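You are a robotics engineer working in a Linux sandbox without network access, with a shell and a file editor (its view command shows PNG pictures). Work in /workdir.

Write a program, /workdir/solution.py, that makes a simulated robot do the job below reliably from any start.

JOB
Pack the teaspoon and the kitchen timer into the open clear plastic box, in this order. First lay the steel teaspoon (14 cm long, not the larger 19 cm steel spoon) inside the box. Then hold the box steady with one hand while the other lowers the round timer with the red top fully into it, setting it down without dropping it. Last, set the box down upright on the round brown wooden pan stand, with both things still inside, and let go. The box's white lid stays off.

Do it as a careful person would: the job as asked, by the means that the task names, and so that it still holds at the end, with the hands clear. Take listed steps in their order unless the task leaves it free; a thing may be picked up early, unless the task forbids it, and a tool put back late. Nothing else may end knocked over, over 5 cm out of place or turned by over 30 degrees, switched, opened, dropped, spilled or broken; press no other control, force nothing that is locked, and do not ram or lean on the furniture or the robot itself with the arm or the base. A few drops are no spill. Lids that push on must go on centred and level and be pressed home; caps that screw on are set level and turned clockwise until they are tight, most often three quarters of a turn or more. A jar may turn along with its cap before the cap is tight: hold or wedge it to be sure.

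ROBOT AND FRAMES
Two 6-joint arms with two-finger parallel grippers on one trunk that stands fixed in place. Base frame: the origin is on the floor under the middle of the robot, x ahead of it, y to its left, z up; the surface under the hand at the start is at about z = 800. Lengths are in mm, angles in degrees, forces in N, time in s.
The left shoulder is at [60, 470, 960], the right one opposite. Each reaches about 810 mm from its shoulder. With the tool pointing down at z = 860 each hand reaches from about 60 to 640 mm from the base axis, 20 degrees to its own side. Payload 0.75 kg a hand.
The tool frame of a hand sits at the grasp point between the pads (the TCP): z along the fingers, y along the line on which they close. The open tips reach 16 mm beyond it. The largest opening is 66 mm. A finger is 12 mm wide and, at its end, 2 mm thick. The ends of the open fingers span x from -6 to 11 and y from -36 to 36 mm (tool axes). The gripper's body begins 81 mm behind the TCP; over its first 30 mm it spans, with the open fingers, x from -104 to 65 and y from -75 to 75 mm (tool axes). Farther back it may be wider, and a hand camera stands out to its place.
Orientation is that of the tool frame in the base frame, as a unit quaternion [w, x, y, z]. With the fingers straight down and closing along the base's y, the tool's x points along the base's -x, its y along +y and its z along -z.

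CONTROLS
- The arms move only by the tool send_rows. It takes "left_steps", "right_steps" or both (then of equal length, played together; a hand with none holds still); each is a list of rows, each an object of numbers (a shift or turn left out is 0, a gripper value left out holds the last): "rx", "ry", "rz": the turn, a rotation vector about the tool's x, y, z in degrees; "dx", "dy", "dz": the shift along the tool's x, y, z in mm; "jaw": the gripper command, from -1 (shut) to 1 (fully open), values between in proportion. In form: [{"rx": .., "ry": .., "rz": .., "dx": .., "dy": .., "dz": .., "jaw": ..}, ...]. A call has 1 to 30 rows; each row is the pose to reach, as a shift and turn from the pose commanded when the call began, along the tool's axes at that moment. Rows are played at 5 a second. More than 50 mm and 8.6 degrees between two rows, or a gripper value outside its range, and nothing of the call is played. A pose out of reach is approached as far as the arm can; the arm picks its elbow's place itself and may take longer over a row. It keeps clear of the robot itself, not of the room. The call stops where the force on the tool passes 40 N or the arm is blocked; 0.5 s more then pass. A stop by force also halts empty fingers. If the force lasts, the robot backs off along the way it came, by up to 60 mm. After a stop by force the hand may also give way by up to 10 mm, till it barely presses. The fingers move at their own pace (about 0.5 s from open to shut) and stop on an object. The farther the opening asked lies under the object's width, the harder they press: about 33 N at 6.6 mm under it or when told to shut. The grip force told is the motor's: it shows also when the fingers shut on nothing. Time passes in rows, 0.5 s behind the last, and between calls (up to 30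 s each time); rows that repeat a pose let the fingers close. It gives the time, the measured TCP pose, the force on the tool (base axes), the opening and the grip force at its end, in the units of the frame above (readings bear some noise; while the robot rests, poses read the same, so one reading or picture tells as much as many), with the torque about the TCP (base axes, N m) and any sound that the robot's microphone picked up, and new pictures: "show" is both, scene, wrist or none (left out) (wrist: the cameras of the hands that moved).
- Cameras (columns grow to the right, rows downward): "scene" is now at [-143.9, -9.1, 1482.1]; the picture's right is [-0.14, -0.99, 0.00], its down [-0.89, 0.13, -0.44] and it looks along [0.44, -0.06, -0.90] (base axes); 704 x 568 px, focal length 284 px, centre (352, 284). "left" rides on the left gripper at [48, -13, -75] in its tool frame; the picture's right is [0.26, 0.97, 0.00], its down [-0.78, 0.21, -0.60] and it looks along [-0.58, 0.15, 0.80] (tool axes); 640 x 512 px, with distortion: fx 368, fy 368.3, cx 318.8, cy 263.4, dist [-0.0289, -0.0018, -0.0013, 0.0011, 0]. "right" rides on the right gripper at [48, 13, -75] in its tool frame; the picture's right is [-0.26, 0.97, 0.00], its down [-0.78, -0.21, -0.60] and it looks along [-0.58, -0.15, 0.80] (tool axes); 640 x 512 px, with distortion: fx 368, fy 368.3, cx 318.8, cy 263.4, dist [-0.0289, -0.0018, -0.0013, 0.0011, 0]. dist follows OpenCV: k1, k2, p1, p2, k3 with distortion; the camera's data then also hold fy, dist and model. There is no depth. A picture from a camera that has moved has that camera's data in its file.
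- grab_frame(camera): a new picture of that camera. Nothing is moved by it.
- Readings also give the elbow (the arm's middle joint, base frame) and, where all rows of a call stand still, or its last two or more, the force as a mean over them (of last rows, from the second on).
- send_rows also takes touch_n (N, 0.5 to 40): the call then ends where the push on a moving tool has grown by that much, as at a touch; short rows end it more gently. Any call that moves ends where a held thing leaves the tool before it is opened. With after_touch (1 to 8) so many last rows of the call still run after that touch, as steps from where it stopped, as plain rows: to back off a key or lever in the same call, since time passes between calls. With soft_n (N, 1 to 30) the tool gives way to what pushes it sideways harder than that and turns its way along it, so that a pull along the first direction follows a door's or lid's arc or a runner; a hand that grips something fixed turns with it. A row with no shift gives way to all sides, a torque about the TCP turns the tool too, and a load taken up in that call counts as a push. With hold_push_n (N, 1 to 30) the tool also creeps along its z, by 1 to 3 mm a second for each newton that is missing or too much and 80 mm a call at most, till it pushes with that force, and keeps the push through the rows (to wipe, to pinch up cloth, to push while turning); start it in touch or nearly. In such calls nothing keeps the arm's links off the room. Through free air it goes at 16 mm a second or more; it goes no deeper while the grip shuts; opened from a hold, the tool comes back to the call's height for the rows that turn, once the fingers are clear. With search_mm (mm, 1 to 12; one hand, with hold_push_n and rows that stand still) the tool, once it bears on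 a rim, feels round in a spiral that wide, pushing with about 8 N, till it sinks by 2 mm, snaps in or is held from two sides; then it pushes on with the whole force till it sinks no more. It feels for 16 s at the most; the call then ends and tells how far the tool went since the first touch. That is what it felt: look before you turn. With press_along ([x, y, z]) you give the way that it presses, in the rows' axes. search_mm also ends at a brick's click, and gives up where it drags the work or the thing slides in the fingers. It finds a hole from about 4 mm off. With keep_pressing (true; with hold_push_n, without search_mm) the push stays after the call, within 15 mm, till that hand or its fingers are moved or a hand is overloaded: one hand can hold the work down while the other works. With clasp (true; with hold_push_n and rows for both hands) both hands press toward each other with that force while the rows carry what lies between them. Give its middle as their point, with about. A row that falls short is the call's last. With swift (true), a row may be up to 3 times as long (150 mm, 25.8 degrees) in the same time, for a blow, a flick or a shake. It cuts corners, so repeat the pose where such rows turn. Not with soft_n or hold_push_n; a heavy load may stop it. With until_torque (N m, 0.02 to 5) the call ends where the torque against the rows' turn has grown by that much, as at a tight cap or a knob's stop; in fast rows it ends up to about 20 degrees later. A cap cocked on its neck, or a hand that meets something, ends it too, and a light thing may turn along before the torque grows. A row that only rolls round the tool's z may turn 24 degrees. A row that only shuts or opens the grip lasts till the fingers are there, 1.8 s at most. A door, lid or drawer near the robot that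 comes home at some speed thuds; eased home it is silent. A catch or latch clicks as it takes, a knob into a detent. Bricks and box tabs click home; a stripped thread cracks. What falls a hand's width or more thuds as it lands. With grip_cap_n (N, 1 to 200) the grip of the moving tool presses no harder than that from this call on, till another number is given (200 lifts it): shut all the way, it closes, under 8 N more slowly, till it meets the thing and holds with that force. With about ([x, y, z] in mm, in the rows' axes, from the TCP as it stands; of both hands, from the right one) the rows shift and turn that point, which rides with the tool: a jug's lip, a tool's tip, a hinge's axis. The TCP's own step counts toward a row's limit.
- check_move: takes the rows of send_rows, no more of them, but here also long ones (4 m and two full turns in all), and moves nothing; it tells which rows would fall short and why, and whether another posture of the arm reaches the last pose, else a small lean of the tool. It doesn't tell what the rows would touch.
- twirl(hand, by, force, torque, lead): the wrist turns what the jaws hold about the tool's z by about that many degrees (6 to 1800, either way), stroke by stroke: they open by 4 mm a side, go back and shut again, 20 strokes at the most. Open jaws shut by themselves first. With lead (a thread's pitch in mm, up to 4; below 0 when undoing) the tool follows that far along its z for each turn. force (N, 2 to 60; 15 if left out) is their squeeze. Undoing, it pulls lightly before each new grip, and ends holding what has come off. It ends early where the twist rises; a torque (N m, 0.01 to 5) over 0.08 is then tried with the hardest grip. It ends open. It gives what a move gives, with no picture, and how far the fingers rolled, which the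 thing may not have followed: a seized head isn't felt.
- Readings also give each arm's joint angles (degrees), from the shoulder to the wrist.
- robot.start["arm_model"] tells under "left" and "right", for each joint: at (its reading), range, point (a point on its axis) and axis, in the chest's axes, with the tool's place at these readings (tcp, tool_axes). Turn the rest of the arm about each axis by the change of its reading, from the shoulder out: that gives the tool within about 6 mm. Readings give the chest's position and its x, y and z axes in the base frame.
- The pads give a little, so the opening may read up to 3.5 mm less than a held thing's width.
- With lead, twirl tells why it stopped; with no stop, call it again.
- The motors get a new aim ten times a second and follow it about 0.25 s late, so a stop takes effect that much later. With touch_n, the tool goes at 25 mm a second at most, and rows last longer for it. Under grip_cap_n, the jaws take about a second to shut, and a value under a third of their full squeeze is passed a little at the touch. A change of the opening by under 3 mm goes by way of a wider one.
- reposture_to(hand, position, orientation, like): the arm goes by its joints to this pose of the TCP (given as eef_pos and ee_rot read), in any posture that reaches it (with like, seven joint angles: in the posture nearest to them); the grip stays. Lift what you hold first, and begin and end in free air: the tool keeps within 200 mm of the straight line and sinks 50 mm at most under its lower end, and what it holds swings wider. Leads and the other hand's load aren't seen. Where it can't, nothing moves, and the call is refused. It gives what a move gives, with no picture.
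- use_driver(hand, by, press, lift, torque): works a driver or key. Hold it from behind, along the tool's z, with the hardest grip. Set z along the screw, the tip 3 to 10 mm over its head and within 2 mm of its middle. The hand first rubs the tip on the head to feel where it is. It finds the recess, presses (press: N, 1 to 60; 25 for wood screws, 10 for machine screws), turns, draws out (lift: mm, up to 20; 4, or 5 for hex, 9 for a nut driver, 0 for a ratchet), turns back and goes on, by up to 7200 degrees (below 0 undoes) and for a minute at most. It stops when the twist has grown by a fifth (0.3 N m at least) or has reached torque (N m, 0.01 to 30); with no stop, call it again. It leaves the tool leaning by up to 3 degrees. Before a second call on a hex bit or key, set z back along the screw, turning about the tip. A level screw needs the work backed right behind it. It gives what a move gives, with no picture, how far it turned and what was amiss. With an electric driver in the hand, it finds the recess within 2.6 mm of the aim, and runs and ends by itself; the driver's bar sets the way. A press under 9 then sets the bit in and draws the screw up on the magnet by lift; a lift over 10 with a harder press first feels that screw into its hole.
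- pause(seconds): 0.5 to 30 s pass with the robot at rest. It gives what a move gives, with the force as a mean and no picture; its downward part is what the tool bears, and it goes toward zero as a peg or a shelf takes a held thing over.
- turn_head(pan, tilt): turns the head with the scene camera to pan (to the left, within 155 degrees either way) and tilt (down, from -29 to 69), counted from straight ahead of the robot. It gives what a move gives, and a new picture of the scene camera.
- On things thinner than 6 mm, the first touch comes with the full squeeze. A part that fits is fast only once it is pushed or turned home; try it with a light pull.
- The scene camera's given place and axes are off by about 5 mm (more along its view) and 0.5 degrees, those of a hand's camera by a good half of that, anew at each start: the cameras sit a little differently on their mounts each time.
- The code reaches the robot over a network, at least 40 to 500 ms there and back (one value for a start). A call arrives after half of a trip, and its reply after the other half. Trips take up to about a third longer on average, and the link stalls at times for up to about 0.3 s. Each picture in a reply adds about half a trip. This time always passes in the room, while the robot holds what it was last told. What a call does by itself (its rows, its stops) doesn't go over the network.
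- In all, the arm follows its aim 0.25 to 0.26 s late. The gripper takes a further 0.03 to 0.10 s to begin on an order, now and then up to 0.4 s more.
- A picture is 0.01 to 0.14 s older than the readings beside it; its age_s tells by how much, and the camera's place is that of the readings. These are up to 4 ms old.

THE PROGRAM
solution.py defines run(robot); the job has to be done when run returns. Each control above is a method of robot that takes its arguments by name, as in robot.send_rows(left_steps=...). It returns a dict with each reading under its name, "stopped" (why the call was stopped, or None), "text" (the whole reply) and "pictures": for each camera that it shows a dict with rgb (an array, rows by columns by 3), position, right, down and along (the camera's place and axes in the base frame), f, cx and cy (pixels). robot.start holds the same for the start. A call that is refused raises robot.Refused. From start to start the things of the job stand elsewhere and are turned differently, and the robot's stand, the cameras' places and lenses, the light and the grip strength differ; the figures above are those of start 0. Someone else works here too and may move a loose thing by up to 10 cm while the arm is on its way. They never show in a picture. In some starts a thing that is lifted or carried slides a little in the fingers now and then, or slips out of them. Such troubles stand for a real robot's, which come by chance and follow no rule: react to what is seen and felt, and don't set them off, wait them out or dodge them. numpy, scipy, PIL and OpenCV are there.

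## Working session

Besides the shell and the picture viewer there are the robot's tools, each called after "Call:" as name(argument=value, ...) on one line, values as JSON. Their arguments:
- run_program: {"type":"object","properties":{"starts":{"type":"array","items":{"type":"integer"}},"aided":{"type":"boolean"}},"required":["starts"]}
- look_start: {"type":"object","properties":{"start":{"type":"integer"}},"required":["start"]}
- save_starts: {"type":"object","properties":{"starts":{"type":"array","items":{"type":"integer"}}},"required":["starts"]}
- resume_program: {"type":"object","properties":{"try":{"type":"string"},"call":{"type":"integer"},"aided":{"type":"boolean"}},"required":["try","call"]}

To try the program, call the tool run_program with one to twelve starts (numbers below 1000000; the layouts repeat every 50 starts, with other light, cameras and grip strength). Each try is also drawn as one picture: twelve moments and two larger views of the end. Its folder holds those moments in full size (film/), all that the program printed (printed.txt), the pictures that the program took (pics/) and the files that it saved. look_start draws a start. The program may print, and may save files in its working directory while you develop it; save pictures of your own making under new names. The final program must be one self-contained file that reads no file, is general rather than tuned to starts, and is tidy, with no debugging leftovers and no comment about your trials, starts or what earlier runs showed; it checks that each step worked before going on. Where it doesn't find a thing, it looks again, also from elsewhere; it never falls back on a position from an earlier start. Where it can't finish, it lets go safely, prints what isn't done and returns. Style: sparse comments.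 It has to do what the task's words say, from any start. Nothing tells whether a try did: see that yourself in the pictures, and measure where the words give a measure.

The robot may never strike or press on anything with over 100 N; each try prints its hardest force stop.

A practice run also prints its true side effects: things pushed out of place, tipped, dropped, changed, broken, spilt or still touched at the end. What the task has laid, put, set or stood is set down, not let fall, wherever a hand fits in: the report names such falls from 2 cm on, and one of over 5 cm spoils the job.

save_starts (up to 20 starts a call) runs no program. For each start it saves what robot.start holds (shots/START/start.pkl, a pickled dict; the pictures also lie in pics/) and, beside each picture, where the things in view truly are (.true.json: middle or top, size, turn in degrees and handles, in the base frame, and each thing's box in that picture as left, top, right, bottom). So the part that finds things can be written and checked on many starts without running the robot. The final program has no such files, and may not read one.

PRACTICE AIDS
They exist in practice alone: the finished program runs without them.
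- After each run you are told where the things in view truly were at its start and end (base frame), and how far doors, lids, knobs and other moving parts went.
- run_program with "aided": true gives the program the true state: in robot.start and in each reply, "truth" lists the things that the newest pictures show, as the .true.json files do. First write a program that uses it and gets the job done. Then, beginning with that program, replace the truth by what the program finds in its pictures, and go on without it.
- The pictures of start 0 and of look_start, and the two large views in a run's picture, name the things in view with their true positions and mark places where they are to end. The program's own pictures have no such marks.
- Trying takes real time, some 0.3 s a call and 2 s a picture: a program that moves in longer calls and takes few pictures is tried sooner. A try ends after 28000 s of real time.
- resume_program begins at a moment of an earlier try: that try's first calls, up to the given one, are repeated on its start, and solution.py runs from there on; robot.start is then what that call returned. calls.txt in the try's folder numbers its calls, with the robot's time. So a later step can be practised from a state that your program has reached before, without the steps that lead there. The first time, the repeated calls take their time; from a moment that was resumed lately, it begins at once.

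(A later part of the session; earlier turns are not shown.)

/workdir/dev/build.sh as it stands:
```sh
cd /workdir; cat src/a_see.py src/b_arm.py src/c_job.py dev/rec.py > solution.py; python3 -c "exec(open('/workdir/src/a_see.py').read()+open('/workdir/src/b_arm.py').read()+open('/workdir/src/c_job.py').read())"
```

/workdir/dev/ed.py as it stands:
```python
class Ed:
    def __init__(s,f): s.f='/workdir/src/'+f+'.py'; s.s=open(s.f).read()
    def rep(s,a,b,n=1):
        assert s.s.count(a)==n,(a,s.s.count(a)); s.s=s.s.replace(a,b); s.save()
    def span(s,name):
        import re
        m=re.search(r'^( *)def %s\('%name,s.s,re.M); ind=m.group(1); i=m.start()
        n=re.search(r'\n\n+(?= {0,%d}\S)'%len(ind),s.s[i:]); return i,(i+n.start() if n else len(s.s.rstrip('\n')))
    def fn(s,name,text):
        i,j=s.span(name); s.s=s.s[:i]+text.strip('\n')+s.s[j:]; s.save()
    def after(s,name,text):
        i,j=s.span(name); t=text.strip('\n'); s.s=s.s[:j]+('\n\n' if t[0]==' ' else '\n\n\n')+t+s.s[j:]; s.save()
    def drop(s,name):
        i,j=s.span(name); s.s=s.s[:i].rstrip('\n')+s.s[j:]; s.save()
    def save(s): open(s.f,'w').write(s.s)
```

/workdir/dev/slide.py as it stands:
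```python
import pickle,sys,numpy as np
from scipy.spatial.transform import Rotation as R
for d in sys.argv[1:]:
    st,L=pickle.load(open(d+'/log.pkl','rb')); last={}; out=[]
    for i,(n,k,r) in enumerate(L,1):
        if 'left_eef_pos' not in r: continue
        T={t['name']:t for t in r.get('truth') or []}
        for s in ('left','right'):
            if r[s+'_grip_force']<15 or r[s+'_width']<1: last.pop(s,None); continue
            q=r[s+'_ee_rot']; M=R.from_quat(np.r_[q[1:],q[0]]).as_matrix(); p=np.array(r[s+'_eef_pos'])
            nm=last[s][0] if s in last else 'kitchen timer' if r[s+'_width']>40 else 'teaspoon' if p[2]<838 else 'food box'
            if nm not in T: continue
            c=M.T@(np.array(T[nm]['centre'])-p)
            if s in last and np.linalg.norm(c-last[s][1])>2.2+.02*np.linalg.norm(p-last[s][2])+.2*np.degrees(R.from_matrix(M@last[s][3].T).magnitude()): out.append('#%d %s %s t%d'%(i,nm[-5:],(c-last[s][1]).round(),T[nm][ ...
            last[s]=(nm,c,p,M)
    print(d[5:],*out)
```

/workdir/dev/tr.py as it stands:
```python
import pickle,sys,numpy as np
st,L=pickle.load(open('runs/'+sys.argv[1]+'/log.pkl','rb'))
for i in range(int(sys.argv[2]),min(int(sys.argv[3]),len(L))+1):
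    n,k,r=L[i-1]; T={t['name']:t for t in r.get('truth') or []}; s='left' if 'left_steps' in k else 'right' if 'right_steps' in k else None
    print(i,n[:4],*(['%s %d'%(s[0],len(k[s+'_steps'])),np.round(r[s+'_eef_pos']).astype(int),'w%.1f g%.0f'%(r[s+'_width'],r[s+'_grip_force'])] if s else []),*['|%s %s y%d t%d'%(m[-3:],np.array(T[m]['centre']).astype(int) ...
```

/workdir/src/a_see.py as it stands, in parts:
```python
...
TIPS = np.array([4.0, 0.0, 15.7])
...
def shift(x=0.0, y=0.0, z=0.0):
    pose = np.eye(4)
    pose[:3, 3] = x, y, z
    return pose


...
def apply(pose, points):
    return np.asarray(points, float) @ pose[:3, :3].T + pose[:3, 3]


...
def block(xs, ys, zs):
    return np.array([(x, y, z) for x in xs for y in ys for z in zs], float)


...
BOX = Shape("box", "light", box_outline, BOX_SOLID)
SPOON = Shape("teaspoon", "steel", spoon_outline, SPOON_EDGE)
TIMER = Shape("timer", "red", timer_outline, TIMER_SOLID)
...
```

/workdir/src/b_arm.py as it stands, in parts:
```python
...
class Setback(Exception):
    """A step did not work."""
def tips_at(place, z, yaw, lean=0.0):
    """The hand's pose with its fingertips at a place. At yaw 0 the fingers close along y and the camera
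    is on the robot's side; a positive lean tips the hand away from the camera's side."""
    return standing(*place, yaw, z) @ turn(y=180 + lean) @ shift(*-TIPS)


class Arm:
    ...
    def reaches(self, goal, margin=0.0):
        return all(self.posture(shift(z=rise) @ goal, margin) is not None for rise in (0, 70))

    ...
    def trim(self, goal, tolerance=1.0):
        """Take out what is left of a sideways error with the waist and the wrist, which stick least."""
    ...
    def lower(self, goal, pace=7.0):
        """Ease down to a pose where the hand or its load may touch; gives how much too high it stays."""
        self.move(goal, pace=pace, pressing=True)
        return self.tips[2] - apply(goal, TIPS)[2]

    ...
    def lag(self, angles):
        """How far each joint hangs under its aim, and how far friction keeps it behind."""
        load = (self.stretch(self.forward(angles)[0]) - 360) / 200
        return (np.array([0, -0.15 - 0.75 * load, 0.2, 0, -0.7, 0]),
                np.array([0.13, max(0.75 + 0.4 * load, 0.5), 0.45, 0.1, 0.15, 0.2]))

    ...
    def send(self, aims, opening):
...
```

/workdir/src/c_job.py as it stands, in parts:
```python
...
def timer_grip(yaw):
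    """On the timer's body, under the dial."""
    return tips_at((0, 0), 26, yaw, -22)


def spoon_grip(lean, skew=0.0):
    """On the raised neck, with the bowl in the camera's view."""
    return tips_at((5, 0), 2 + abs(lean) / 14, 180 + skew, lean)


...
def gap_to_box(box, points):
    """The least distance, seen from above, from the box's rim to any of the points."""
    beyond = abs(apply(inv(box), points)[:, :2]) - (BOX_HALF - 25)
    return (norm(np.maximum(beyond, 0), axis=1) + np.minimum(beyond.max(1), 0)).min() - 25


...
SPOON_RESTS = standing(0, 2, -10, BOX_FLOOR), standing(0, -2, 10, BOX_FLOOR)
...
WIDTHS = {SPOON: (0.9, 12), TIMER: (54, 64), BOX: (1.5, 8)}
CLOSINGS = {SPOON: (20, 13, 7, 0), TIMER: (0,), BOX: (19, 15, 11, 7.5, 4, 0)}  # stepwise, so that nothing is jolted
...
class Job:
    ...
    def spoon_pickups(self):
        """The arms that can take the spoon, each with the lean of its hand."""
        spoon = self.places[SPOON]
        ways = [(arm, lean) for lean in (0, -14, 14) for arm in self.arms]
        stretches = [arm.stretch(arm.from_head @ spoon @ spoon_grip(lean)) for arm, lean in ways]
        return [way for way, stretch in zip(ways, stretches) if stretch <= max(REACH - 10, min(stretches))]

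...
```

Call:
run_program(starts=[33,32,20,24], aided=true)

```text
start 33: the program crashed; ended at 101 s after 61 calls; force stops 0; side effects: none; picture: runs/018_start33/film.png
truly, at the start (base frame, mm): teaspoon middle [256.0, 105.0, 807.0], turned -72.0 degrees; food box middle [368.0, 45.0, 830.0], turned -101.0 degrees; kitchen timer middle [310.0, -98.0, 817.0], turned 176.0 degrees; wooden pan stand middle [339.0, 347.0, 807.0], turned 91.0 degrees; dial middle [310.0, -98.0, 848.0], turned to 0.0 degrees (shut 0.0, open 355.0); black grape middle [537.0, 270.0, 812.0], turned -111.0 degrees; green grape middle [532.0, 293.0, 812.0], turned -24.0 degrees; green grape middle [549.0, 248.0, 812.0], turned 82.0 degrees; black grape middle [566.0, 232.0, 812.0], turned 69.0 degrees; orange segment middle [565.0, 263.0, 812.0], turned 141.0 degrees; banana slice middle [552.0, 97.0, 818.0], turned 30.0 degrees; orange segment middle [554.0, 311.0, 811.0], turned 95.0 degrees; banana slice middle [552.0, 96.0, 809.0], turned 21.0 degrees; banana slice middle [542.0, 63.0, 818.0], turned -84.0 degrees; banana slice middle [546.0, 18.0, 818.0], turned -41.0 degrees; green grape middle [589.0, 278.0, 812.0], turned -51.0 degrees
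truly, at the end (base frame, mm): teaspoon middle [248.0, 103.0, 807.0], turned -60.0 degrees; food box middle [368.0, 45.0, 830.0], turned -101.0 degrees; kitchen timer middle [310.0, -98.0, 817.0], turned 176.0 degrees; wooden pan stand middle [339.0, 347.0, 807.0], turned 91.0 degrees; dial middle [310.0, -98.0, 848.0], turned to 0.0 degrees (shut 0.0, open 355.0); left burner knob middle [529.0, -497.0, 856.0], turned to 0.0 degrees (shut 0.0, open 140.0); banana slice middle [542.0, 63.0, 818.0], turned -84.0 degrees; banana slice middle [552.0, 97.0, 818.0], turned 30.0 degrees; banana slice middle [546.0, 18.0, 818.0], turned -41.0 degrees; black grape middle [537.0, 270.0, 812.0], turned -111.0 degrees; green grape middle [549.0, 248.0, 812.0], turned 82.0 degrees; banana slice middle [577.0, 43.0, 816.0], turned -34.0 degrees; green grape middle [532.0, 293.0, 812.0], turned -24.0 degrees; kiwi slice middle [593.0, 92.0, 813.0], turned 170.0 degrees; orange segment middle [565.0, 263.0, 812.0], turned 141.0 degrees; spoilt banana slice middle [584.0, -10.0, 809.0], turned 96.0 degrees
truly, parts that move: dial turns from 0 (shut) to 355 (open) degrees: 0 at the start, 0 to 0 on the way, 0 at the end; left burner knob turns from 0 (shut) to 140 (open) degrees: 0 at the start, 0 to 0 on the way, 0 at the end
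Traceback (most recent call last):
  File "solution.py", line 1371, in _run
    if arm.lower(goal)>2: arm.lower(goal)
       ~~~~~~~~~^^^^^^
  File "solution.py", line 635, in lower
    self.move(goal, pace=pace, pressing=True)
    ~~~~~~~~~^^^^^^^^^^^^^^^^^^^^^^^^^^^^^^^^
  File "solution.py", line 1343, in g
    r=f(s,*a,**k)
  File "solution.py", line 602, in move
    raise Setback(f"the {self.side} hand cannot reach there")
<run_path>.Setback: the left hand cannot reach there

During handling of the above exception, another exception occurred:

Traceback (most recent call last):
  File "solution.py", line 1311, in run
    try: _run(_Rec(robot))
         ~~~~^^^^^^^^^^^^^
  File "solution.py", line 1384, in _run
    print('setback',e,_TRUTH['teaspoon']['tilt'],file=out,flush=True); job.release(arm)
                                                                       ~~~~~~~~~~~^^^^^
  File "solution.py", line 982, in release
    arm.move(raised_to(arm.pose, COUNTER + 95), pace=14)
    ~~~~~~~~^^^^^^^^^^^^^^^^^^^^^^^^^^^^^^^^^^^^^^^^^^^^
  File "solution.py", line 1343, in g
    r=f(s,*a,**k)
  File "solution.py", line 602, in move
    raise Setback(f"the {self.side} hand cannot reach there")
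<run_path>.Setback: the left hand cannot reach there

start 32: the program crashed; ended at 336 s after 269 calls; force stops 0; side effects: none; picture: runs/018_start32/film.png
truly, at the start (base frame, mm): teaspoon middle [337.0, -14.0, 807.0], turned -117.0 degrees; food box middle [454.0, -145.0, 830.0], turned -179.0 degrees; kitchen timer middle [323.0, -331.0, 817.0], turned 142.0 degrees; wooden pan stand middle [395.0, 214.0, 807.0], turned -7.0 degrees; dial middle [323.0, -331.0, 848.0], turned to 0.0 degrees (shut 0.0, open 355.0); banana slice middle [592.0, -37.0, 818.0], turned -84.0 degrees; banana slice middle [602.0, -3.0, 818.0], turned 30.0 degrees; banana slice middle [593.0, -39.0, 809.0], turned -76.0 degrees; banana slice middle [602.0, -3.0, 809.0], turned 21.0 degrees; banana slice middle [596.0, -82.0, 818.0], turned -41.0 degrees; banana slice middle [596.0, -81.0, 809.0], turned -35.0 degrees; black grape middle [587.0, 170.0, 812.0], turned -111.0 degrees; green grape middle [599.0, 148.0, 812.0], turned 82.0 degrees; green grape middle [582.0, 193.0, 812.0], turned -24.0 degrees; black grape middle [616.0, 132.0, 812.0], turned 69.0 degrees; banana slice middle [627.0, -57.0, 816.0], turned -34.0 degrees
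truly, at the end (base frame, mm): teaspoon middle [423.0, 31.0, 807.0], turned -112.0 degrees; food box middle [454.0, -145.0, 830.0], turned -179.0 degrees; kitchen timer middle [323.0, -331.0, 817.0], turned 142.0 degrees; wooden pan stand middle [395.0, 214.0, 807.0], turned -7.0 degrees; dial middle [323.0, -331.0, 848.0], turned to 0.0 degrees (shut 0.0, open 355.0); banana slice middle [592.0, -37.0, 818.0], turned -84.0 degrees; banana slice middle [596.0, -82.0, 818.0], turned -41.0 degrees; banana slice middle [596.0, -81.0, 809.0], turned -35.0 degrees; banana slice middle [627.0, -57.0, 816.0], turned -34.0 degrees; steel plate of cut fruit middle [655.0, -45.0, 809.0], turned -90.0 degrees; mango cube middle [658.0, -60.0, 826.0], turned 87.0 degrees; spoilt banana slice middle [634.0, -110.0, 809.0], turned 96.0 degrees; mango cube middle [659.0, -60.0, 811.0], turned 85.0 degrees; mango cube middle [654.0, -87.0, 825.0], turned -153.0 degrees; steel plate of wedges and grapes middle [655.0, 190.0, 809.0], turned -90.0 degrees; mango cube middle [682.0, -109.0, 827.0], turned -113.0 degrees
truly, parts that move: dial turns from 0 (shut) to 355 (open) degrees: 0 at the start, 0 to 0 on the way, 0 at the end; left burner knob turns from 0 (shut) to 140 (open) degrees: 0 at the start, 0 to 0 on the way, 0 at the end
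Traceback (most recent call last):
  File "solution.py", line 1368, in _run
    spoon=arm.spot(arm.look(),SPOON); goal=unrolled(spoon)@grip
  File "solution.py", line 788, in spot
    raise Setback(f"the {shape.name} is not where it was")
<run_path>.Setback: the teaspoon is not where it was

During handling of the above exception, another exception occurred:

Traceback (most recent call last):
  File "solution.py", line 1311, in run
    try: _run(_Rec(robot))
         ~~~~^^^^^^^^^^^^^
  File "solution.py", line 1384, in _run
    print('setback',e,_TRUTH['teaspoon']['tilt'],file=out,flush=True); job.release(arm)
                                                                       ~~~~~~~~~~~^^^^^
  File "solution.py", line 982, in release
    arm.move(raised_to(arm.pose, COUNTER + 95), pace=14)
    ~~~~~~~~^^^^^^^^^^^^^^^^^^^^^^^^^^^^^^^^^^^^^^^^^^^^
  File "solution.py", line 1343, in g
    r=f(s,*a,**k)
  File "solution.py", line 602, in move
    raise Setback(f"the {self.side} hand cannot reach there")
<run_path>.Setback: the left hand cannot reach there

start 20: the program crashed; ended at 399 s after 270 calls; force stops 0; side effects: food box tipped; picture: runs/018_start20/film.png
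truly, at the start (base frame, mm): teaspoon middle [266.0, 42.0, 807.0], turned -95.0 degrees; food box middle [390.0, 40.0, 830.0], turned 49.0 degrees; kitchen timer middle [373.0, -158.0, 817.0], turned 121.0 degrees; wooden pan stand middle [413.0, 233.0, 807.0], turned -4.0 degrees; dial middle [373.0, -158.0, 848.0], turned to 0.0 degrees (shut 0.0, open 355.0); black grape middle [537.0, 270.0, 812.0], turned -111.0 degrees; green grape middle [532.0, 293.0, 812.0], turned -24.0 degrees; green grape middle [549.0, 248.0, 812.0], turned 82.0 degrees; black grape middle [566.0, 232.0, 812.0], turned 69.0 degrees; banana slice middle [552.0, 97.0, 818.0], turned 30.0 degrees; orange segment middle [565.0, 263.0, 812.0], turned 141.0 degrees; orange segment middle [554.0, 312.0, 811.0], turned 95.0 degrees; banana slice middle [552.0, 97.0, 809.0], turned 21.0 degrees; banana slice middle [542.0, 63.0, 818.0], turned -84.0 degrees; green grape middle [589.0, 278.0, 812.0], turned -51.0 degrees; banana slice middle [546.0, 18.0, 818.0], turned -41.0 degrees
truly, at the end (base frame, mm): teaspoon middle [253.0, 47.0, 807.0], turned -68.0 degrees; food box middle [311.0, 161.0, 841.0], turned 83.0 degrees; kitchen timer middle [373.0, -158.0, 817.0], turned 121.0 degrees; wooden pan stand middle [414.0, 234.0, 807.0], turned -4.0 degrees; dial middle [373.0, -158.0, 848.0], turned to 0.0 degrees (shut 0.0, open 355.0); banana slice middle [542.0, 63.0, 818.0], turned -84.0 degrees; banana slice middle [546.0, 18.0, 818.0], turned -41.0 degrees; left burner knob middle [529.0, -497.0, 856.0], turned to 0.0 degrees (shut 0.0, open 140.0); banana slice middle [552.0, 97.0, 818.0], turned 30.0 degrees; banana slice middle [577.0, 43.0, 816.0], turned -34.0 degrees;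 spoilt banana slice middle [584.0, -10.0, 809.0], turned 96.0 degrees; kiwi slice middle [593.0, 92.0, 813.0], turned 170.0 degrees; mango cube middle [604.0, 13.0, 825.0], turned -153.0 degrees; steel plate of cut fruit middle [605.0, 55.0, 809.0], turned -90.0 degrees; mango cube middle [608.0, 40.0, 826.0], turned 87.0 degrees; green grape middle [549.0, 248.0, 812.0], turned 82.0 degrees
truly, parts that move: dial turns from 0 (shut) to 355 (open) degrees: 0 at the start, 0 to 0 on the way, 0 at the end; left burner knob turns from 0 (shut) to 140 (open) degrees: 0 at the start, 0 to 0 on the way, 0 at the end
Traceback (most recent call last):
  File "solution.py", line 1371, in _run
    if arm.lower(goal)>2: arm.lower(goal)
       ~~~~~~~~~^^^^^^
  File "solution.py", line 635, in lower
    self.move(goal, pace=pace, pressing=True)
    ~~~~~~~~~^^^^^^^^^^^^^^^^^^^^^^^^^^^^^^^^
  File "solution.py", line 1343, in g
    r=f(s,*a,**k)
  File "solution.py", line 602, in move
    raise Setback(f"the {self.side} hand cannot reach there")
<run_path>.Setback: the left hand cannot reach there

During handling of the above exception, another exception occurred:

Traceback (most recent call last):
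  File "solution.py", line 1311, in run
    try: _run(_Rec(robot))
         ~~~~^^^^^^^^^^^^^
  File "solution.py", line 1384, in _run
    print('setback',e,_TRUTH['teaspoon']['tilt'],file=out,flush=True); job.release(arm)
                                                                       ~~~~~~~~~~~^^^^^
  File "solution.py", line 982, in release
    arm.move(raised_to(arm.pose, COUNTER + 95), pace=14)
    ~~~~~~~~^^^^^^^^^^^^^^^^^^^^^^^^^^^^^^^^^^^^^^^^^^^^
  File "solution.py", line 1343, in g
    r=f(s,*a,**k)
  File "solution.py", line 602, in move
    raise Setback(f"the {self.side} hand cannot reach there")
<run_path>.Setback: the left hand cannot reach there

start 24: the program ran to its end; ended at 607 s after 464 calls; force stops 0; side effects: none; picture: runs/018_start24/film.png
truly, at the start (base frame, mm): teaspoon middle [271.0, 158.0, 807.0], turned 11.0 degrees; food box middle [383.0, 46.0, 830.0], turned 164.0 degrees; kitchen timer middle [412.0, -150.0, 817.0], turned -49.0 degrees; wooden pan stand middle [372.0, 322.0, 807.0], turned -83.0 degrees; dial middle [412.0, -150.0, 848.0], turned to 0.0 degrees (shut 0.0, open 355.0); banana slice middle [546.0, 18.0, 818.0], turned -41.0 degrees; banana slice middle [546.0, 19.0, 809.0], turned -35.0 degrees; banana slice middle [542.0, 63.0, 818.0], turned -84.0 degrees; banana slice middle [543.0, 61.0, 809.0], turned -76.0 degrees; banana slice middle [552.0, 97.0, 818.0], turned 30.0 degrees; banana slice middle [577.0, 43.0, 816.0], turned -34.0 degrees; banana slice middle [552.0, 97.0, 809.0], turned 21.0 degrees; banana slice middle [573.0, 45.0, 808.0], turned -27.0 degrees; spoilt banana slice middle [584.0, -10.0, 809.0], turned 96.0 degrees; mango cube middle [604.0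, 13.0, 825.0], turned -153.0 degrees; mango cube middle [608.0, 40.0, 826.0], turned 87.0 degrees
truly, at the end (base frame, mm): teaspoon middle [288.0, 220.0, 807.0], turned -79.0 degrees; food box middle [383.0, 46.0, 830.0], turned 164.0 degrees; kitchen timer middle [412.0, -150.0, 817.0], turned -49.0 degrees; wooden pan stand middle [372.0, 322.0, 807.0], turned -83.0 degrees; green grape middle [532.0, 293.0, 812.0], turned -24.0 degrees; black grape middle [537.0, 270.0, 812.0], turned -111.0 degrees; green grape middle [549.0, 248.0, 812.0], turned 82.0 degrees; dial middle [412.0, -150.0, 848.0], turned to 0.0 degrees (shut 0.0, open 355.0); orange segment middle [554.0, 312.0, 811.0], turned 95.0 degrees; black grape middle [566.0, 232.0, 812.0], turned 69.0 degrees; orange segment middle [565.0, 263.0, 812.0], turned 141.0 degrees; banana slice middle [552.0, 97.0, 818.0], turned 30.0 degrees; left burner knob middle [529.0, -497.0, 856.0], turned to 0.0 degrees (shut 0.0, open 140.0); banana slice middle [542.0, 63.0, 818.0], turned -84.0 degrees; green grape middle [589.0, 278.0, 812.0], turned -51.0 degrees; apple wedge middle [584.0, 326.0, 813.0], turned -82.0 degrees
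truly, parts that move: dial turns from 0 (shut) to 355 (open) degrees: 0 at the start, 0 to 0 on the way, 0 at the end; left burner knob turns from 0 (shut) to 140 (open) degrees: 0 at the start, 0 to 0 on the way, 0 at the end
```

```bash
cd /workdir; for s in 33 32 20 24; do echo "# $s"; cat runs/018_start$s/exp.txt | cut -c1-100; done; grep -n "TRUTH" runs/018_start20/log.txt | awk -F'|' '{print $2}' | uniq -c | head
```

```text
# 33
fast along 12 roll -4 side -2.1 z 6.8 drift -0.3 tilt 0>15>15>6 w 4.2 4.2
fast along 12 roll 3 side -5.1 z 4.0 drift -3.1 tilt 5>94>92>18 w 0.0 0.0
setback the left hand cannot reach there 18
setback the left hand cannot reach there 18
setback the left hand cannot reach there 18
# 32
setback the teaspoon is not where it was 1
step along 12 roll -3 side -0.7 z 3.2 drift 1.3 tilt 0>8>9>13 w 3.8 3.8
fast along 12 roll -17 side -2.8 z 1.7 drift -2.0 tilt 18>26>28>18 w 3.8 3.5
fast along 12 roll 15 side -3.3 z 5.9 drift 0.7 tilt 18>16>16>18 w 4.1 4.1
fast along -8 roll 6 side 2.9 z 3.7 drift -1.1 tilt 18>14>14>18 w 5.5 5.5
fast along -8 roll 6 side -4.1 z 4.3 drift -0.7 tilt 18>21>23>18 w 5.2 5.2
cap along -8 roll 8 side 1.2 z 3.8 drift -1.6 tilt 18>17>17>18 w 5.8 5.8
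step along 5 roll 14 side 3.2 z 2.6 drift 0.4 tilt 18>0>0>0 w 4.9 4.9
cap along 5 roll -3 side 1.9 z 3.5 drift 1.4 tilt 0>13>13>13 w 4.9 4.9
step along -8 roll -13 side -2.5 z 2.9 drift 1.2 tilt 13>6>7>13 w 5.2 5.2
fast along -8 roll -13 side 3.0 z 3.3 drift 1.8 tilt 13>11>11>13 w 5.2 5.2
cap along -8 roll -12 side 3.2 z 4.3 drift -1.0 tilt 13>13>12>13 w 5.8 5.8
cap along 5 roll -13 side -4.3 z 3.3 drift 2.6 tilt 0>2>1>0 w 5.2 5.2
cap along 5 roll -1 side -2.8 z 6.6 drift -1.0 tilt 0>13>14>18 w 4.9 4.9
setback the teaspoon is not where it was 18
setback the teaspoon is not where it was 18
# 20
fast along 12 roll -3 side 2.4 z 6.1 drift -0.2 tilt 0>6>5>5 w 4.3 4.3
fast along 12 roll 1 side -3.9 z 3.6 drift -0.5 tilt 5>25>26>18 w 3.6 3.5
fast along -8 roll 12 side 4.5 z 4.3 drift -1.9 tilt 18>1>1>0 w 5.7 5.7
fast along 5 roll -2 side 1.3 z 7.7 drift 0.4 tilt 0>2>2>0 w 4.8 4.8
step along -8 roll -1 side 4.4 z 3.5 drift -0.7 tilt 0>8>7>13 w 5.4 5.4
fast along 12 roll 6 side -3.5 z 5.0 drift 0.2 tilt 13>3>3>5 w 4.5 4.5
cap along -8 roll -1 side 1.5 z 5.1 drift -1.1 tilt 5>18>18>18 w 5.7 5.7
setback the teaspoon is not where it was 18
cap along 12 roll 14 side 0.2 z 8.9 drift -0.3 tilt 18>17>17>18 w 4.5 4.5
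step along 12 roll 20 side 2.6 z 5.5 drift -0.2 tilt 18>14>14>18 w 4.2 4.2
fast along -8 roll 17 side -0.1 z 5.6 drift -2.5 tilt 18>19>19>0 w 5.4 5.4
step along -8 roll -4 side 0.0 z 4.4 drift 0.1 tilt 0>3>3>5 w 5.5 5.5
step along -8 roll 0 side -2.5 z 3.1 drift 1.0 tilt 5>16>17>18 w 5.3 5.3
cap along 12 roll 14 side -2.7 z 3.7 drift -0.6 tilt 18>92>92>33 w 0.4 0.4
setback the left hand cannot reach there 18
setback the left hand cannot reach there 18
setback the left hand cannot reach there 18
setback the left hand cannot reach there 18
# 24
cap along 12 roll 1 side 3.0 z 6.8 drift -1.8 tilt 0>12>12>13 w 4.6 4.6
fast along -8 roll -14 side -2.1 z 3.2 drift 1.7 tilt 13>10>10>13 w 5.5 5.5
fast along -8 roll -13 side 1.7 z 4.3 drift 1.6 tilt 13>12>13>13 w 5.5 5.5
step along -8 roll -12 side -2.2 z 4.4 drift 3.0 tilt 13>12>13>13 w 5.5 5.5
step along 12 roll -13 side 4.0 z 5.4 drift -2.4 tilt 13>16>16>13 w 3.1 3.1
cap along -8 roll -13 side 4.1 z 5.9 drift 1.2 tilt 13>89>89>0 w 2.4 2.4
cap along 12 roll 10 side 5.3 z 9.2 drift -1.8 tilt 13>21>22>13 w 3.6 3.6
step along -8 roll -11 side 4.9 z 5.4 drift 0.8 tilt 13>15>15>13 w 5.3 5.3
step along 5 roll -10 side 5.0 z 6.1 drift -0.2 tilt 13>10>11>13 w 4.8 4.8
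fast along 5 roll -11 side -0.0 z 5.6 drift 1.2 tilt 13>19>20>13 w 4.3 4.1
step along 5 roll -11 side 3.7 z 5.2 drift 1.0 tilt 13>38>89>13 w 3.4 1.4
step along 12 roll -12 side 3.3 z 8.6 drift 1.0 tilt 13>11>11>13 w 4.3 4.3
cap along -8 roll -14 side 1.9 z 4.6 drift 5.7 tilt 13>19>19>13 w 5.5 5.5
step along 12 roll -13 side 2.8 z 6.3 drift -1.3 tilt 13>12>12>13 w 4.3 4.3
fast along 12 roll -13 side 3.9 z 5.0 drift 1.9 tilt 13>24>25>13 w 3.4 3.4
cap along 5 roll -11 side 1.5 z 5.5 drift 4.2 tilt 13>13>13>13 w 5.0 5.0
fast along 5 roll -13 side -1.7 z 5.5 drift -0.9 tilt 13>1>1>5 w 4.8 4.8
fast along 12 roll 3 side 0.2 z 5.7 drift 0.4 tilt 5>3>3>0 w 4.6 4.6
cap along 5 roll 0 side -0.1 z 5.8 drift 0.1 tilt 0>1>2>0 w 5.0 5.0
cap along 12 roll 0 side 4.0 z 7.2 drift 0.1 tilt 0>13>13>13 w 4.6 4.6
cap along 5 roll -14 side 0.5 z 4.8 drift -0.7 tilt 13>7>7>13 w 4.8 4.8
cap along 5 roll -14 side -0.9 z 4.2 drift 4.1 tilt 13>13>13>13 w 5.0 5.0
fast along 12 roll -13 side 4.5 z 5.0 drift 0.9 tilt 13>14>15>13 w 3.8 3.8
fast along 12 roll -13 side -3.9 z 5.3 drift 0.0 tilt 13>8>8>5 w 4.3 4.3
fast along 5 roll 5 side -4.3 z 2.8 drift 0.9 tilt 5>10>10>0 w 4.8 4.8
fast along -8 roll 1 side -1.3 z 2.5 drift 0.4 tilt 0>1>1>0 w 5.5 5.5
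      7  d box [390, 40, 830] y49 t0 
      6  d box [330, 79, 841] y100 t81 
      1  d box [312, 148, 841] y77 t81 
      1  d box [311, 148, 841] y77 t81 
      1  d box [309, 154, 841] y78 t81 
      1  d box [310, 155, 841] y79 t81 
      2  d box [311, 156, 841] y81 t81 
      3  d box [311, 157, 841] y80 t81 
      6  d box [312, 156, 841] y81 t81 
      1  d box [313, 157, 841] y83 t81 
```

```bash
cd /workdir; grep -n -m1 -B12 "t81" runs/018_start20/log.txt | cut -c1-150; python3 dev/tr.py 018_start20 26 36 | cut -c1-150
```

```text
25-TRUTH #23    before | d box [390, 40, 830] y49 t0 | spoon [267, 42, 809] y-96 t4 | timer [373, -158, 817] y121 t0 0.0
26-TRUTH #24 l jaw 13 w 13.2 | d box [390, 40, 830] y49 t0 | spoon [265, 43, 807] y-96 t5 | timer [373, -158, 817] y121 t0 0.0
27-  #26 l move to [264.  23. 838.] err [0.8 0.3 1. ] 
28-  #27 l move to [265.  23. 890.] err [ 0.9  0.3 -0.5] 
29-  #28 l move to [340.   3. 900.] err [0.3 0.7 1.8] 
30-  v004 #29 teaspoon m0.79 s0.81 f0.58 d [-0.5 -2.7  0.  -0.6 -3.5  4.7] cam [ 1.1  0.4 -0.9  0.3 -0.4  0.6]
31-  v005 #29 teaspoon m0.73 s0.81 f0.53 d [ 3.8 -3.3  0.   2.2 12.6  4.8] cam [ 3.4  0.4 -1.   0.4 -1.2  1.4]
32-  v006 #29 teaspoon m0.73 s0.81 f0.60 d [ -4.9  -1.7   0.   -2.7 -19.5   4.4] cam [-1.2  0.4 -0.8  0.3  0.3 -0.3]
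33-  v007 #29 teaspoon m0.50 s0.81 f0.57 d [-2.9 -2.7  1.6  2.6  3.1  0.2] cam [ 0.3 -0.  -0.  -0.  -0.1  0.1]
34-  v008 #29 teaspoon m0.90 s0.81 f0.59 d [ -2.3  -6.2  -4.5 -10.3  -7.7  10.1] cam [-0.9  0.1 -0.   0.1  0.2 -0.4]
35-  #30 l move to [260.  20. 823.] err [-0.6 -0.2  0.4] 
36-  v009 #31 teaspoon m0.86 s0.58 f0.56 d [-4.5  3.6  0.1  0.2  1.6 -5. ] cam [-4.3 -0.3 -2.4  0.1  1.5 -2.2]
37:TRUTH #31    before | d box [330, 79, 841] y100 t81 | spoon [265, 43, 807] y-96 t5 | timer [373, -158, 817] y121 t0 0.0
26 send l 3 [265  32 850] w13.2 g0 |box [390  40 830] y49 t0 |oon [265  43 807] y-96 t5 |mer [ 373 -158  817] y121 t0 
27 send l 5 [266  31 901] w13.2 g0 |box [390  40 830] y49 t0 |oon [265  43 807] y-96 t5 |mer [ 373 -158  817] y121 t0 
28 send l 5 [341  11 913] w13.2 g0 |box [390  40 830] y49 t0 |oon [265  43 807] y-96 t5 |mer [ 373 -158  817] y121 t0 
29 grab |box [390  40 830] y49 t0 |oon [265  43 807] y-96 t5 |mer [ 373 -158  817] y121 t0 
30 send l 9 [258  28 835] w32.2 g0 |box [330  79 841] y100 t81 |oon [265  43 807] y-96 t5 |mer [ 373 -158  817] y121 t0 
31 grab |box [330  79 841] y100 t81 |oon [265  43 807] y-96 t5 |mer [ 373 -158  817] y121 t0 
32 send l 3 [258  28 835] w17.2 g0 |box [330  79 841] y100 t81 |oon [265  43 807] y-96 t5 |mer [ 373 -158  817] y121 t0 
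33 send l 2 [259  30 835] w17.2 g0 |box [330  79 841] y100 t81 |oon [265  43 807] y-96 t5 |mer [ 373 -158  817] y121 t0 
34 send l 2 [259  32 836] w17.2 g0 |box [330  79 841] y100 t81 |oon [265  43 807] y-96 t5 |mer [ 373 -158  817] y121 t0 
35 send l 5 [259  32 818] w17.2 g0 |box [330  79 841] y100 t81 |oon [265  43 807] y-96 t5 |mer [ 373 -158  817] y121 t0 
36 send l 3 [258  32 818] w3.6 g22 |box [330  79 841] y100 t81 |oon [262  44 808] y-91 t25 |mer [ 373 -158  817] y121 t0 
```

```bash
cd /workdir; grep -H -A1 "^SETBACK" runs/01[3-7]_*/log.txt | grep -v "^--" | grep -A1 -E "left the tool|properly" | grep -v "^--" | sed 's/runs.//; s/.log.txt//' | cut -c1-170
```

```text
017_start28:SETBACK the left hand stopped: stopped in row 1 (left hand): the held thing left the tool; the commanded pose is now the measured one
017_start28-TRUTH #77  | d box [305, -9, 830] y86 t0 | spoon [302, -8, 811] y77 t13 | timer [444, -203, 817] y179 t0 0.0
017_start32:SETBACK the teaspoon is not properly in the fingers
017_start32-TRUTH #32  | d box [452, -143, 830] y179 t0 | spoon [454, -139, 820] y-18 t87 | timer [323, -331, 817] y142 t0 0.0
017_start32:SETBACK the left hand stopped: stopped in row 1 (left hand): the held thing left the tool; the commanded pose is now the measured one
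017_start32-TRUTH #80  | d box [340, -17, 830] y-95 t0 | spoon [338, -16, 811] y74 t13 | timer [323, -331, 817] y142 t0 0.0
017_start33:SETBACK the teaspoon is not properly in the fingers
017_start33-TRUTH #28  | d box [368, 45, 830] y-101 t0 | spoon [446, 80, 942] y76 t87 | timer [310, -98, 817] y176 t0 0.0
017_start33:SETBACK the teaspoon is not properly in the fingers
017_start33-TRUTH #55  | d box [349, 30, 830] y-98 t0 | spoon [438, 108, 832] y164 t95 | timer [310, -98, 817] y176 t0 0.0
```

```bash
cd /workdir; grep -A1 "^SETBACK" runs/016_start35/log.txt | cut -c1-200; grep -n "^==" runs/016_start35/log.txt | tr '\n' ' '; echo; python3 dev/slide.py runs/01[3-7]_* | awk 'NF>1' | cut -c1-220
```

```text
5:== survey #9 9:== make_room #10 10:== take_spoon #10 left 22:== put_down #21 left 29:== survey #28 35:== make_room #31 36:== take_box #31 right 53:== survey #53 59:== take_spoon #55 left 71:== lay_spoon #65 left 91:== survey #85 97:== take_box #87 left 108:== lower_timer #99 112:== take_timer #101 140:== deliver #122 153:== check_result #135 
014_start10 #108 d box [-3. -3.  3.] t4 #112 d box [ 2.  2. -2.] t2
014_start12 #105 d box [-10.  -5.   3.] t12 #109 d box [ 7.  3. -3.] t2
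014_start9 #110 d box [-2. -4.  2.] t3
015_start16 #118 d box [-3. -2.  2.] t4
016_start23 #124 d box [-2. -8.  1.] t5 #127 d box [ 9.  8. -4.] t5 #133 d box [ 1.  2. -2.] t4
017_start26 #34 spoon [-1.  2. -3.] t88 #111 d box [ 7. -3.  4.] t1
017_start30 #115 d box [ 9. -1.  1.] t0
017_start32 #60 d box [2. 1. 4.] t0 #126 d box [ 0. -3.  2.] t2
```

```bash
cd /workdir; python3 dev/tr.py 017_start26 28 38 | cut -c1-120;  python3 dev/tr.py 016_start23 122 134 | cut -c1-150
```

```text
28 grab |box [359 -62 830] y-172 t0 |oon [358 -68 889] y-1 t16 |mer [ 364 -240  817] y109 t0 
29 send r 4 [368 -57 887] w4.4 g22 |box [359 -62 830] y-172 t0 |oon [362 -57 876] y-1 t16 |mer [ 364 -240  817] y109 t0 
30 send r 2 [367 -58 886] w4.4 g20 |box [359 -62 830] y-172 t0 |oon [361 -58 876] y-1 t16 |mer [ 364 -240  817] y109 t0 
31 send r 2 [367 -58 886] w4.4 g21 |box [359 -62 830] y-172 t0 |oon [361 -58 876] y-1 t16 |mer [ 364 -240  817] y109 t0 
32 send r 2 [367 -60 887] w4.4 g21 |box [359 -62 830] y-172 t0 |oon [361 -60 876] y-1 t17 |mer [ 364 -240  817] y109 t0 
33 send r 7 [367 -60 842] w4.4 g21 |box [359 -62 830] y-172 t0 |oon [361 -60 832] y-1 t17 |mer [ 364 -240  817] y109 t0 
34 send r 5 [366 -61 822] w1.9 g21 |box [359 -62 830] y-171 t0 |oon [359 -63 815] y-7 t88 |mer [ 364 -240  817] y109 t0 
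35 send r 3 [366 -60 821] w12.8 g0 |box [359 -62 830] y-171 t0 |oon [359 -61 811] y-3 t13 |mer [ 364 -240  817] y109 t0 
36 send r 9 [366 -60 910] w12.8 g0 |box [359 -62 830] y-171 t0 |oon [359 -61 811] y-3 t13 |mer [ 364 -240  817] y109 t0 
37 send r 3 [367 -59 913] w65.9 g0 |box [359 -62 830] y-171 t0 |oon [359 -61 811] y-3 t13 |mer [ 364 -240  817] y109 t0 
38 send r 6 [426 -62 943] w65.9 g0 |box [359 -62 830] y-171 t0 |oon [359 -61 811] y-3 t13 |mer [ 364 -240  817] y109 t0 
122 send r 9 [ 314 -345 1010] w66.0 g0 |box [337 -17 830] y85 t0 |oon [337 -15 811] y74 t5 |mer [339 -39 828] y58 t13 
123 grab |box [337 -17 830] y85 t0 |oon [337 -15 811] y74 t5 |mer [339 -39 828] y58 t13 
124 send l 7 [391   4 897] w4.0 g30 |box [340 -19 860] y86 t5 |oon [339 -16 841] y74 t10 |mer [342 -42 856] y58 t19 
125 grab |box [340 -19 860] y86 t5 |oon [339 -16 841] y74 t10 |mer [342 -42 856] y58 t19 
126 send l 2 [389   1 893] w4.0 g31 |box [339 -21 856] y85 t5 |oon [337 -18 837] y73 t10 |mer [340 -44 852] y57 t19 
127 send l 17 [438 254 881] w4.0 g32 |box [383 228 852] y84 t5 |oon [381 231 833] y72 t11 |mer [383 205 848] y56 t19 
128 grab |box [383 228 852] y84 t5 |oon [381 231 833] y72 t11 |mer [383 205 848] y56 t19 
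129 grab |box [383 228 852] y84 t5 |oon [381 231 833] y72 t11 |mer [383 205 848] y56 t19 
130 send l 3 [438 285 886] w4.0 g31 |box [383 258 857] y84 t6 |oon [381 261 838] y73 t11 |mer [384 235 853] y56 t19 
131 grab |box [383 258 857] y84 t6 |oon [381 261 838] y73 t11 |mer [384 235 853] y56 t19 
132 grab |box [383 258 858] y84 t6 |oon [381 261 839] y73 t11 |mer [384 235 853] y56 t19 
133 send l 7 [442 285 872] w4.2 g30 |box [386 257 846] y84 t4 |oon [384 259 827] y72 t10 |mer [387 233 843] y56 t16 
134 send l 4 [442 285 872] w4.2 g30 |box [386 256 846] y84 t4 |oon [384 258 827] y73 t10 |mer [386 233 843] y56 t16 
```

```bash
cd /workdir/dev; python3 - <<'E'
from ed import Ed
b=Ed('b_arm')
b.fn('set_opening','''
    def set_opening(self, *openings):
        for opening in openings[:-1]:
            with suppress(Setback):  # a thing that the fingers only brush may be reported as lost
                self.send([self.aim], opening)
        self.send([self.aim] * 3, openings[-1])
''')
b.rep('''                self.aim = self.angles + self.lag(self.angles)[0]
                raise Setback(f"the {self.side} hand stopped''','''                self.aim = self.angles + self.lag(self.angles)[0]
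                if "left the tool" in reply["text"] and self.width < 15:
                    self.load = None
                raise Setback(f"the {self.side} hand stopped''')
c=Ed('c_job')
c.rep("tips_at((5, 0), 2 + abs(lean) / 14,","tips_at((1, 0), 2.7 + abs(lean) / 14,")
c.rep("SPOON: (0.9, 12)","SPOON: (3.9, 12)")
c.rep("SPOON: (20, 13, 7, 0)","SPOON: (10, 6.5, 0)")
c.fn('close_on','''
    def close_on(self, arm, shape, pose, grip):
        arm.set_opening(*CLOSINGS[shape])
        if not WIDTHS[shape][0] < arm.width < WIDTHS[shape][1]:
            raise Setback(f"the {shape.name} is not properly in the fingers")
        held = inv(arm.pose) @ pose
        arm.load, arm.held = shape, shift(y=-apply(held @ grip, TIPS)[1]) @ held
''')
c.fn('feel_load','''
    def feel_load(self, arm):
        shape = arm.load
        if shape is not SPOON and arm.width < WIDTHS[shape][0]:  # a spoon that has rolled is too thin to feel
            arm.load = None
            raise Setback(f"the {shape.name} has slipped out")
''')
c.rep('''        arm.trim(goal, 2)
        if arm.lower(goal) > 3:
            arm.lower(goal)
        arm.trim(goal, 2)
        self.close_on(arm, SPOON, spoon)
''','''        arm.set_opening(16)
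        arm.trim(goal, 1.5)
        if arm.lower(goal) > 1.5:
            arm.lower(goal)
        arm.trim(goal, 1.5)
        self.close_on(arm, SPOON, spoon, grip)
''')
c.rep("self.close_on(arm, BOX, box)","self.close_on(arm, BOX, box, grip)")
c.rep("self.close_on(arm, TIMER, timer @ grip @ inv(timer_grip(0)))","self.close_on(arm, TIMER, timer @ grip @ inv(timer_grip(0)), timer_grip(0))")
c.fn('spoon_plan','''
    def spoon_plan(self, box, margin):
        """A way to take the spoon clear of the box that also reaches into it, and the spoon's place there."""
        fingers = block((-22, 0, 22), (-35, 0, 35), (-42,))
        for rest in SPOON_RESTS:
            for arm, lean in self.spoon_pickups():
                if (gap_to_box(box, apply(self.places[SPOON] @ spoon_grip(lean), fingers)) > margin / 2 - 10
                        and arm.reaches(arm.from_head @ box @ rest @ spoon_grip(lean), margin)):
                    return arm, lean, rest
        return None
''')
E
cd ..; cat dev/tplan.py | head -50
```

```text
import sys,time; sys.path.insert(0,'/workdir/dev')
for f in ('a_see','b_arm','c_job'): exec(open('/workdir/src/%s.py'%f).read())
import geo
class Rb: pass
for n in range(40):
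    r=Rb(); r.start=geo.start(n); t=geo.truth(n); t=t if isinstance(t,dict) else {x['name']:x for x in t}
    j=Job(r); j.edge=find_counter_edge(View(r.start['pictures']['scene'])); t0=time.time()
    for sh,nm in ((BOX,'food box'),(SPOON,'teaspoon'),(TIMER,'kitchen timer'),(STAND,'wooden pan stand')): j.note(sh,standing(*t[nm]['centre'][:2],t[nm]['yaw']))
    o=[]
    def stage():
        m=next(j.box_moves(),None)
        if m is None: o.append('NOROOM'); return
        o.append('stage %s (%d,%d,%d)'%(m[0].side[0],*xy(m[2]),yaw_of(m[2]))); j.places[BOX]=m[2]
    if not j.spoon_plan(j.places[BOX],20): stage()
    p=j.spoon_plan(j.places[BOX],20); o.append('spoon %s %d'%(p[0].side[0],p[1]) if p else 'NOSPOON'); j.packed.add(SPOON)
    if not j.ready_for_timer(j.places[BOX],22): stage()
    print(n,int(j.edge),*o,'%.1fs'%(time.time()-t0),end=' | ' if n%2==0 else '\n')
```

```bash
cd /workdir/dev; python3 - <<'E'
from ed import Ed
Ed('b_arm').rep('and self.width < 15:','and self.width < 1:')
E
cd ..; time python3 dev/tplan.py | cut -c1-170
```

```text
0 221 spoon r 14 stage r (321,-15,85) 0.0s | 1 215 spoon l 0 stage r (330,0,85) 0.0s
2 235 stage r (335,-45,85) spoon l -14 0.1s | 3 263 spoon l -14 0.0s
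4 217 spoon l 0 stage l (317,0,85) 0.0s | 5 225 stage r (325,-45,85) spoon l -14 0.1s
6 223 spoon l 0 stage r (338,30,85) 0.0s | 7 229 stage r (329,-15,85) spoon l 0 0.1s
8 263 stage r (333,-45,85) spoon l -14 0.1s | 9 229 spoon l 0 stage r (314,-15,85) 0.0s
10 269 stage l (339,-30,85) spoon l -14 0.1s | 11 221 stage r (306,-60,85) spoon l -14 0.1s
12 215 spoon l -14 stage r (315,0,85) 0.0s | 13 231 spoon l 0 stage l (331,-15,85) 0.0s
14 231 spoon l 14 stage l (391,-15,85) 0.0s | 15 223 spoon l 0 0.0s
16 225 spoon l 14 stage l (325,0,85) 0.0s | 17 213 spoon r 0 stage r (328,-15,85) 0.0s
18 267 stage r (337,-15,85) spoon l 0 0.1s | 19 221 spoon r 14 stage r (321,-15,85) 0.0s
20 225 spoon l 0 stage l (340,15,85) 0.0s | 21 223 spoon l -14 0.0s
22 223 spoon r 0 stage r (323,-15,85) 0.0s | 23 261 spoon r 0 stage r (331,-15,85) 0.0s
24 225 spoon l 0 stage r (325,0,85) 0.0s | 25 235 spoon l -14 0.0s
26 215 spoon r -14 stage l (330,-15,85) 0.0s | 27 265 spoon r -14 stage r (335,-15,85) 0.0s
28 241 spoon l -14 stage r (326,-15,85) 0.0s | 29 219 spoon r 0 stage r (319,-30,85) 0.0s
30 221 spoon l 0 stage r (321,0,85) 0.0s | 31 259 spoon l -14 stage r (329,0,85) 0.0s
32 257 spoon r 0 stage r (327,-15,85) 0.1s | 33 217 spoon l 0 0.0s
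34 259 stage r (329,-45,98) spoon l -14 0.1s | 35 275 NOROOM NOSPOON 0.3s
36 229 stage r (299,-60,85) spoon l -14 0.1s | 37 259 NOROOM NOSPOON stage r (329,-15,85) 0.3s
38 217 spoon r 0 stage r (317,-15,85) 0.0s | 39 227 spoon l -14 stage r (327,-15,85) 0.0s
real	0m3.413s
user	0m3.285s
sys	0m0.235s
```

```bash
cd /workdir
sh dev/build.sh
```

```text
(no output)
```

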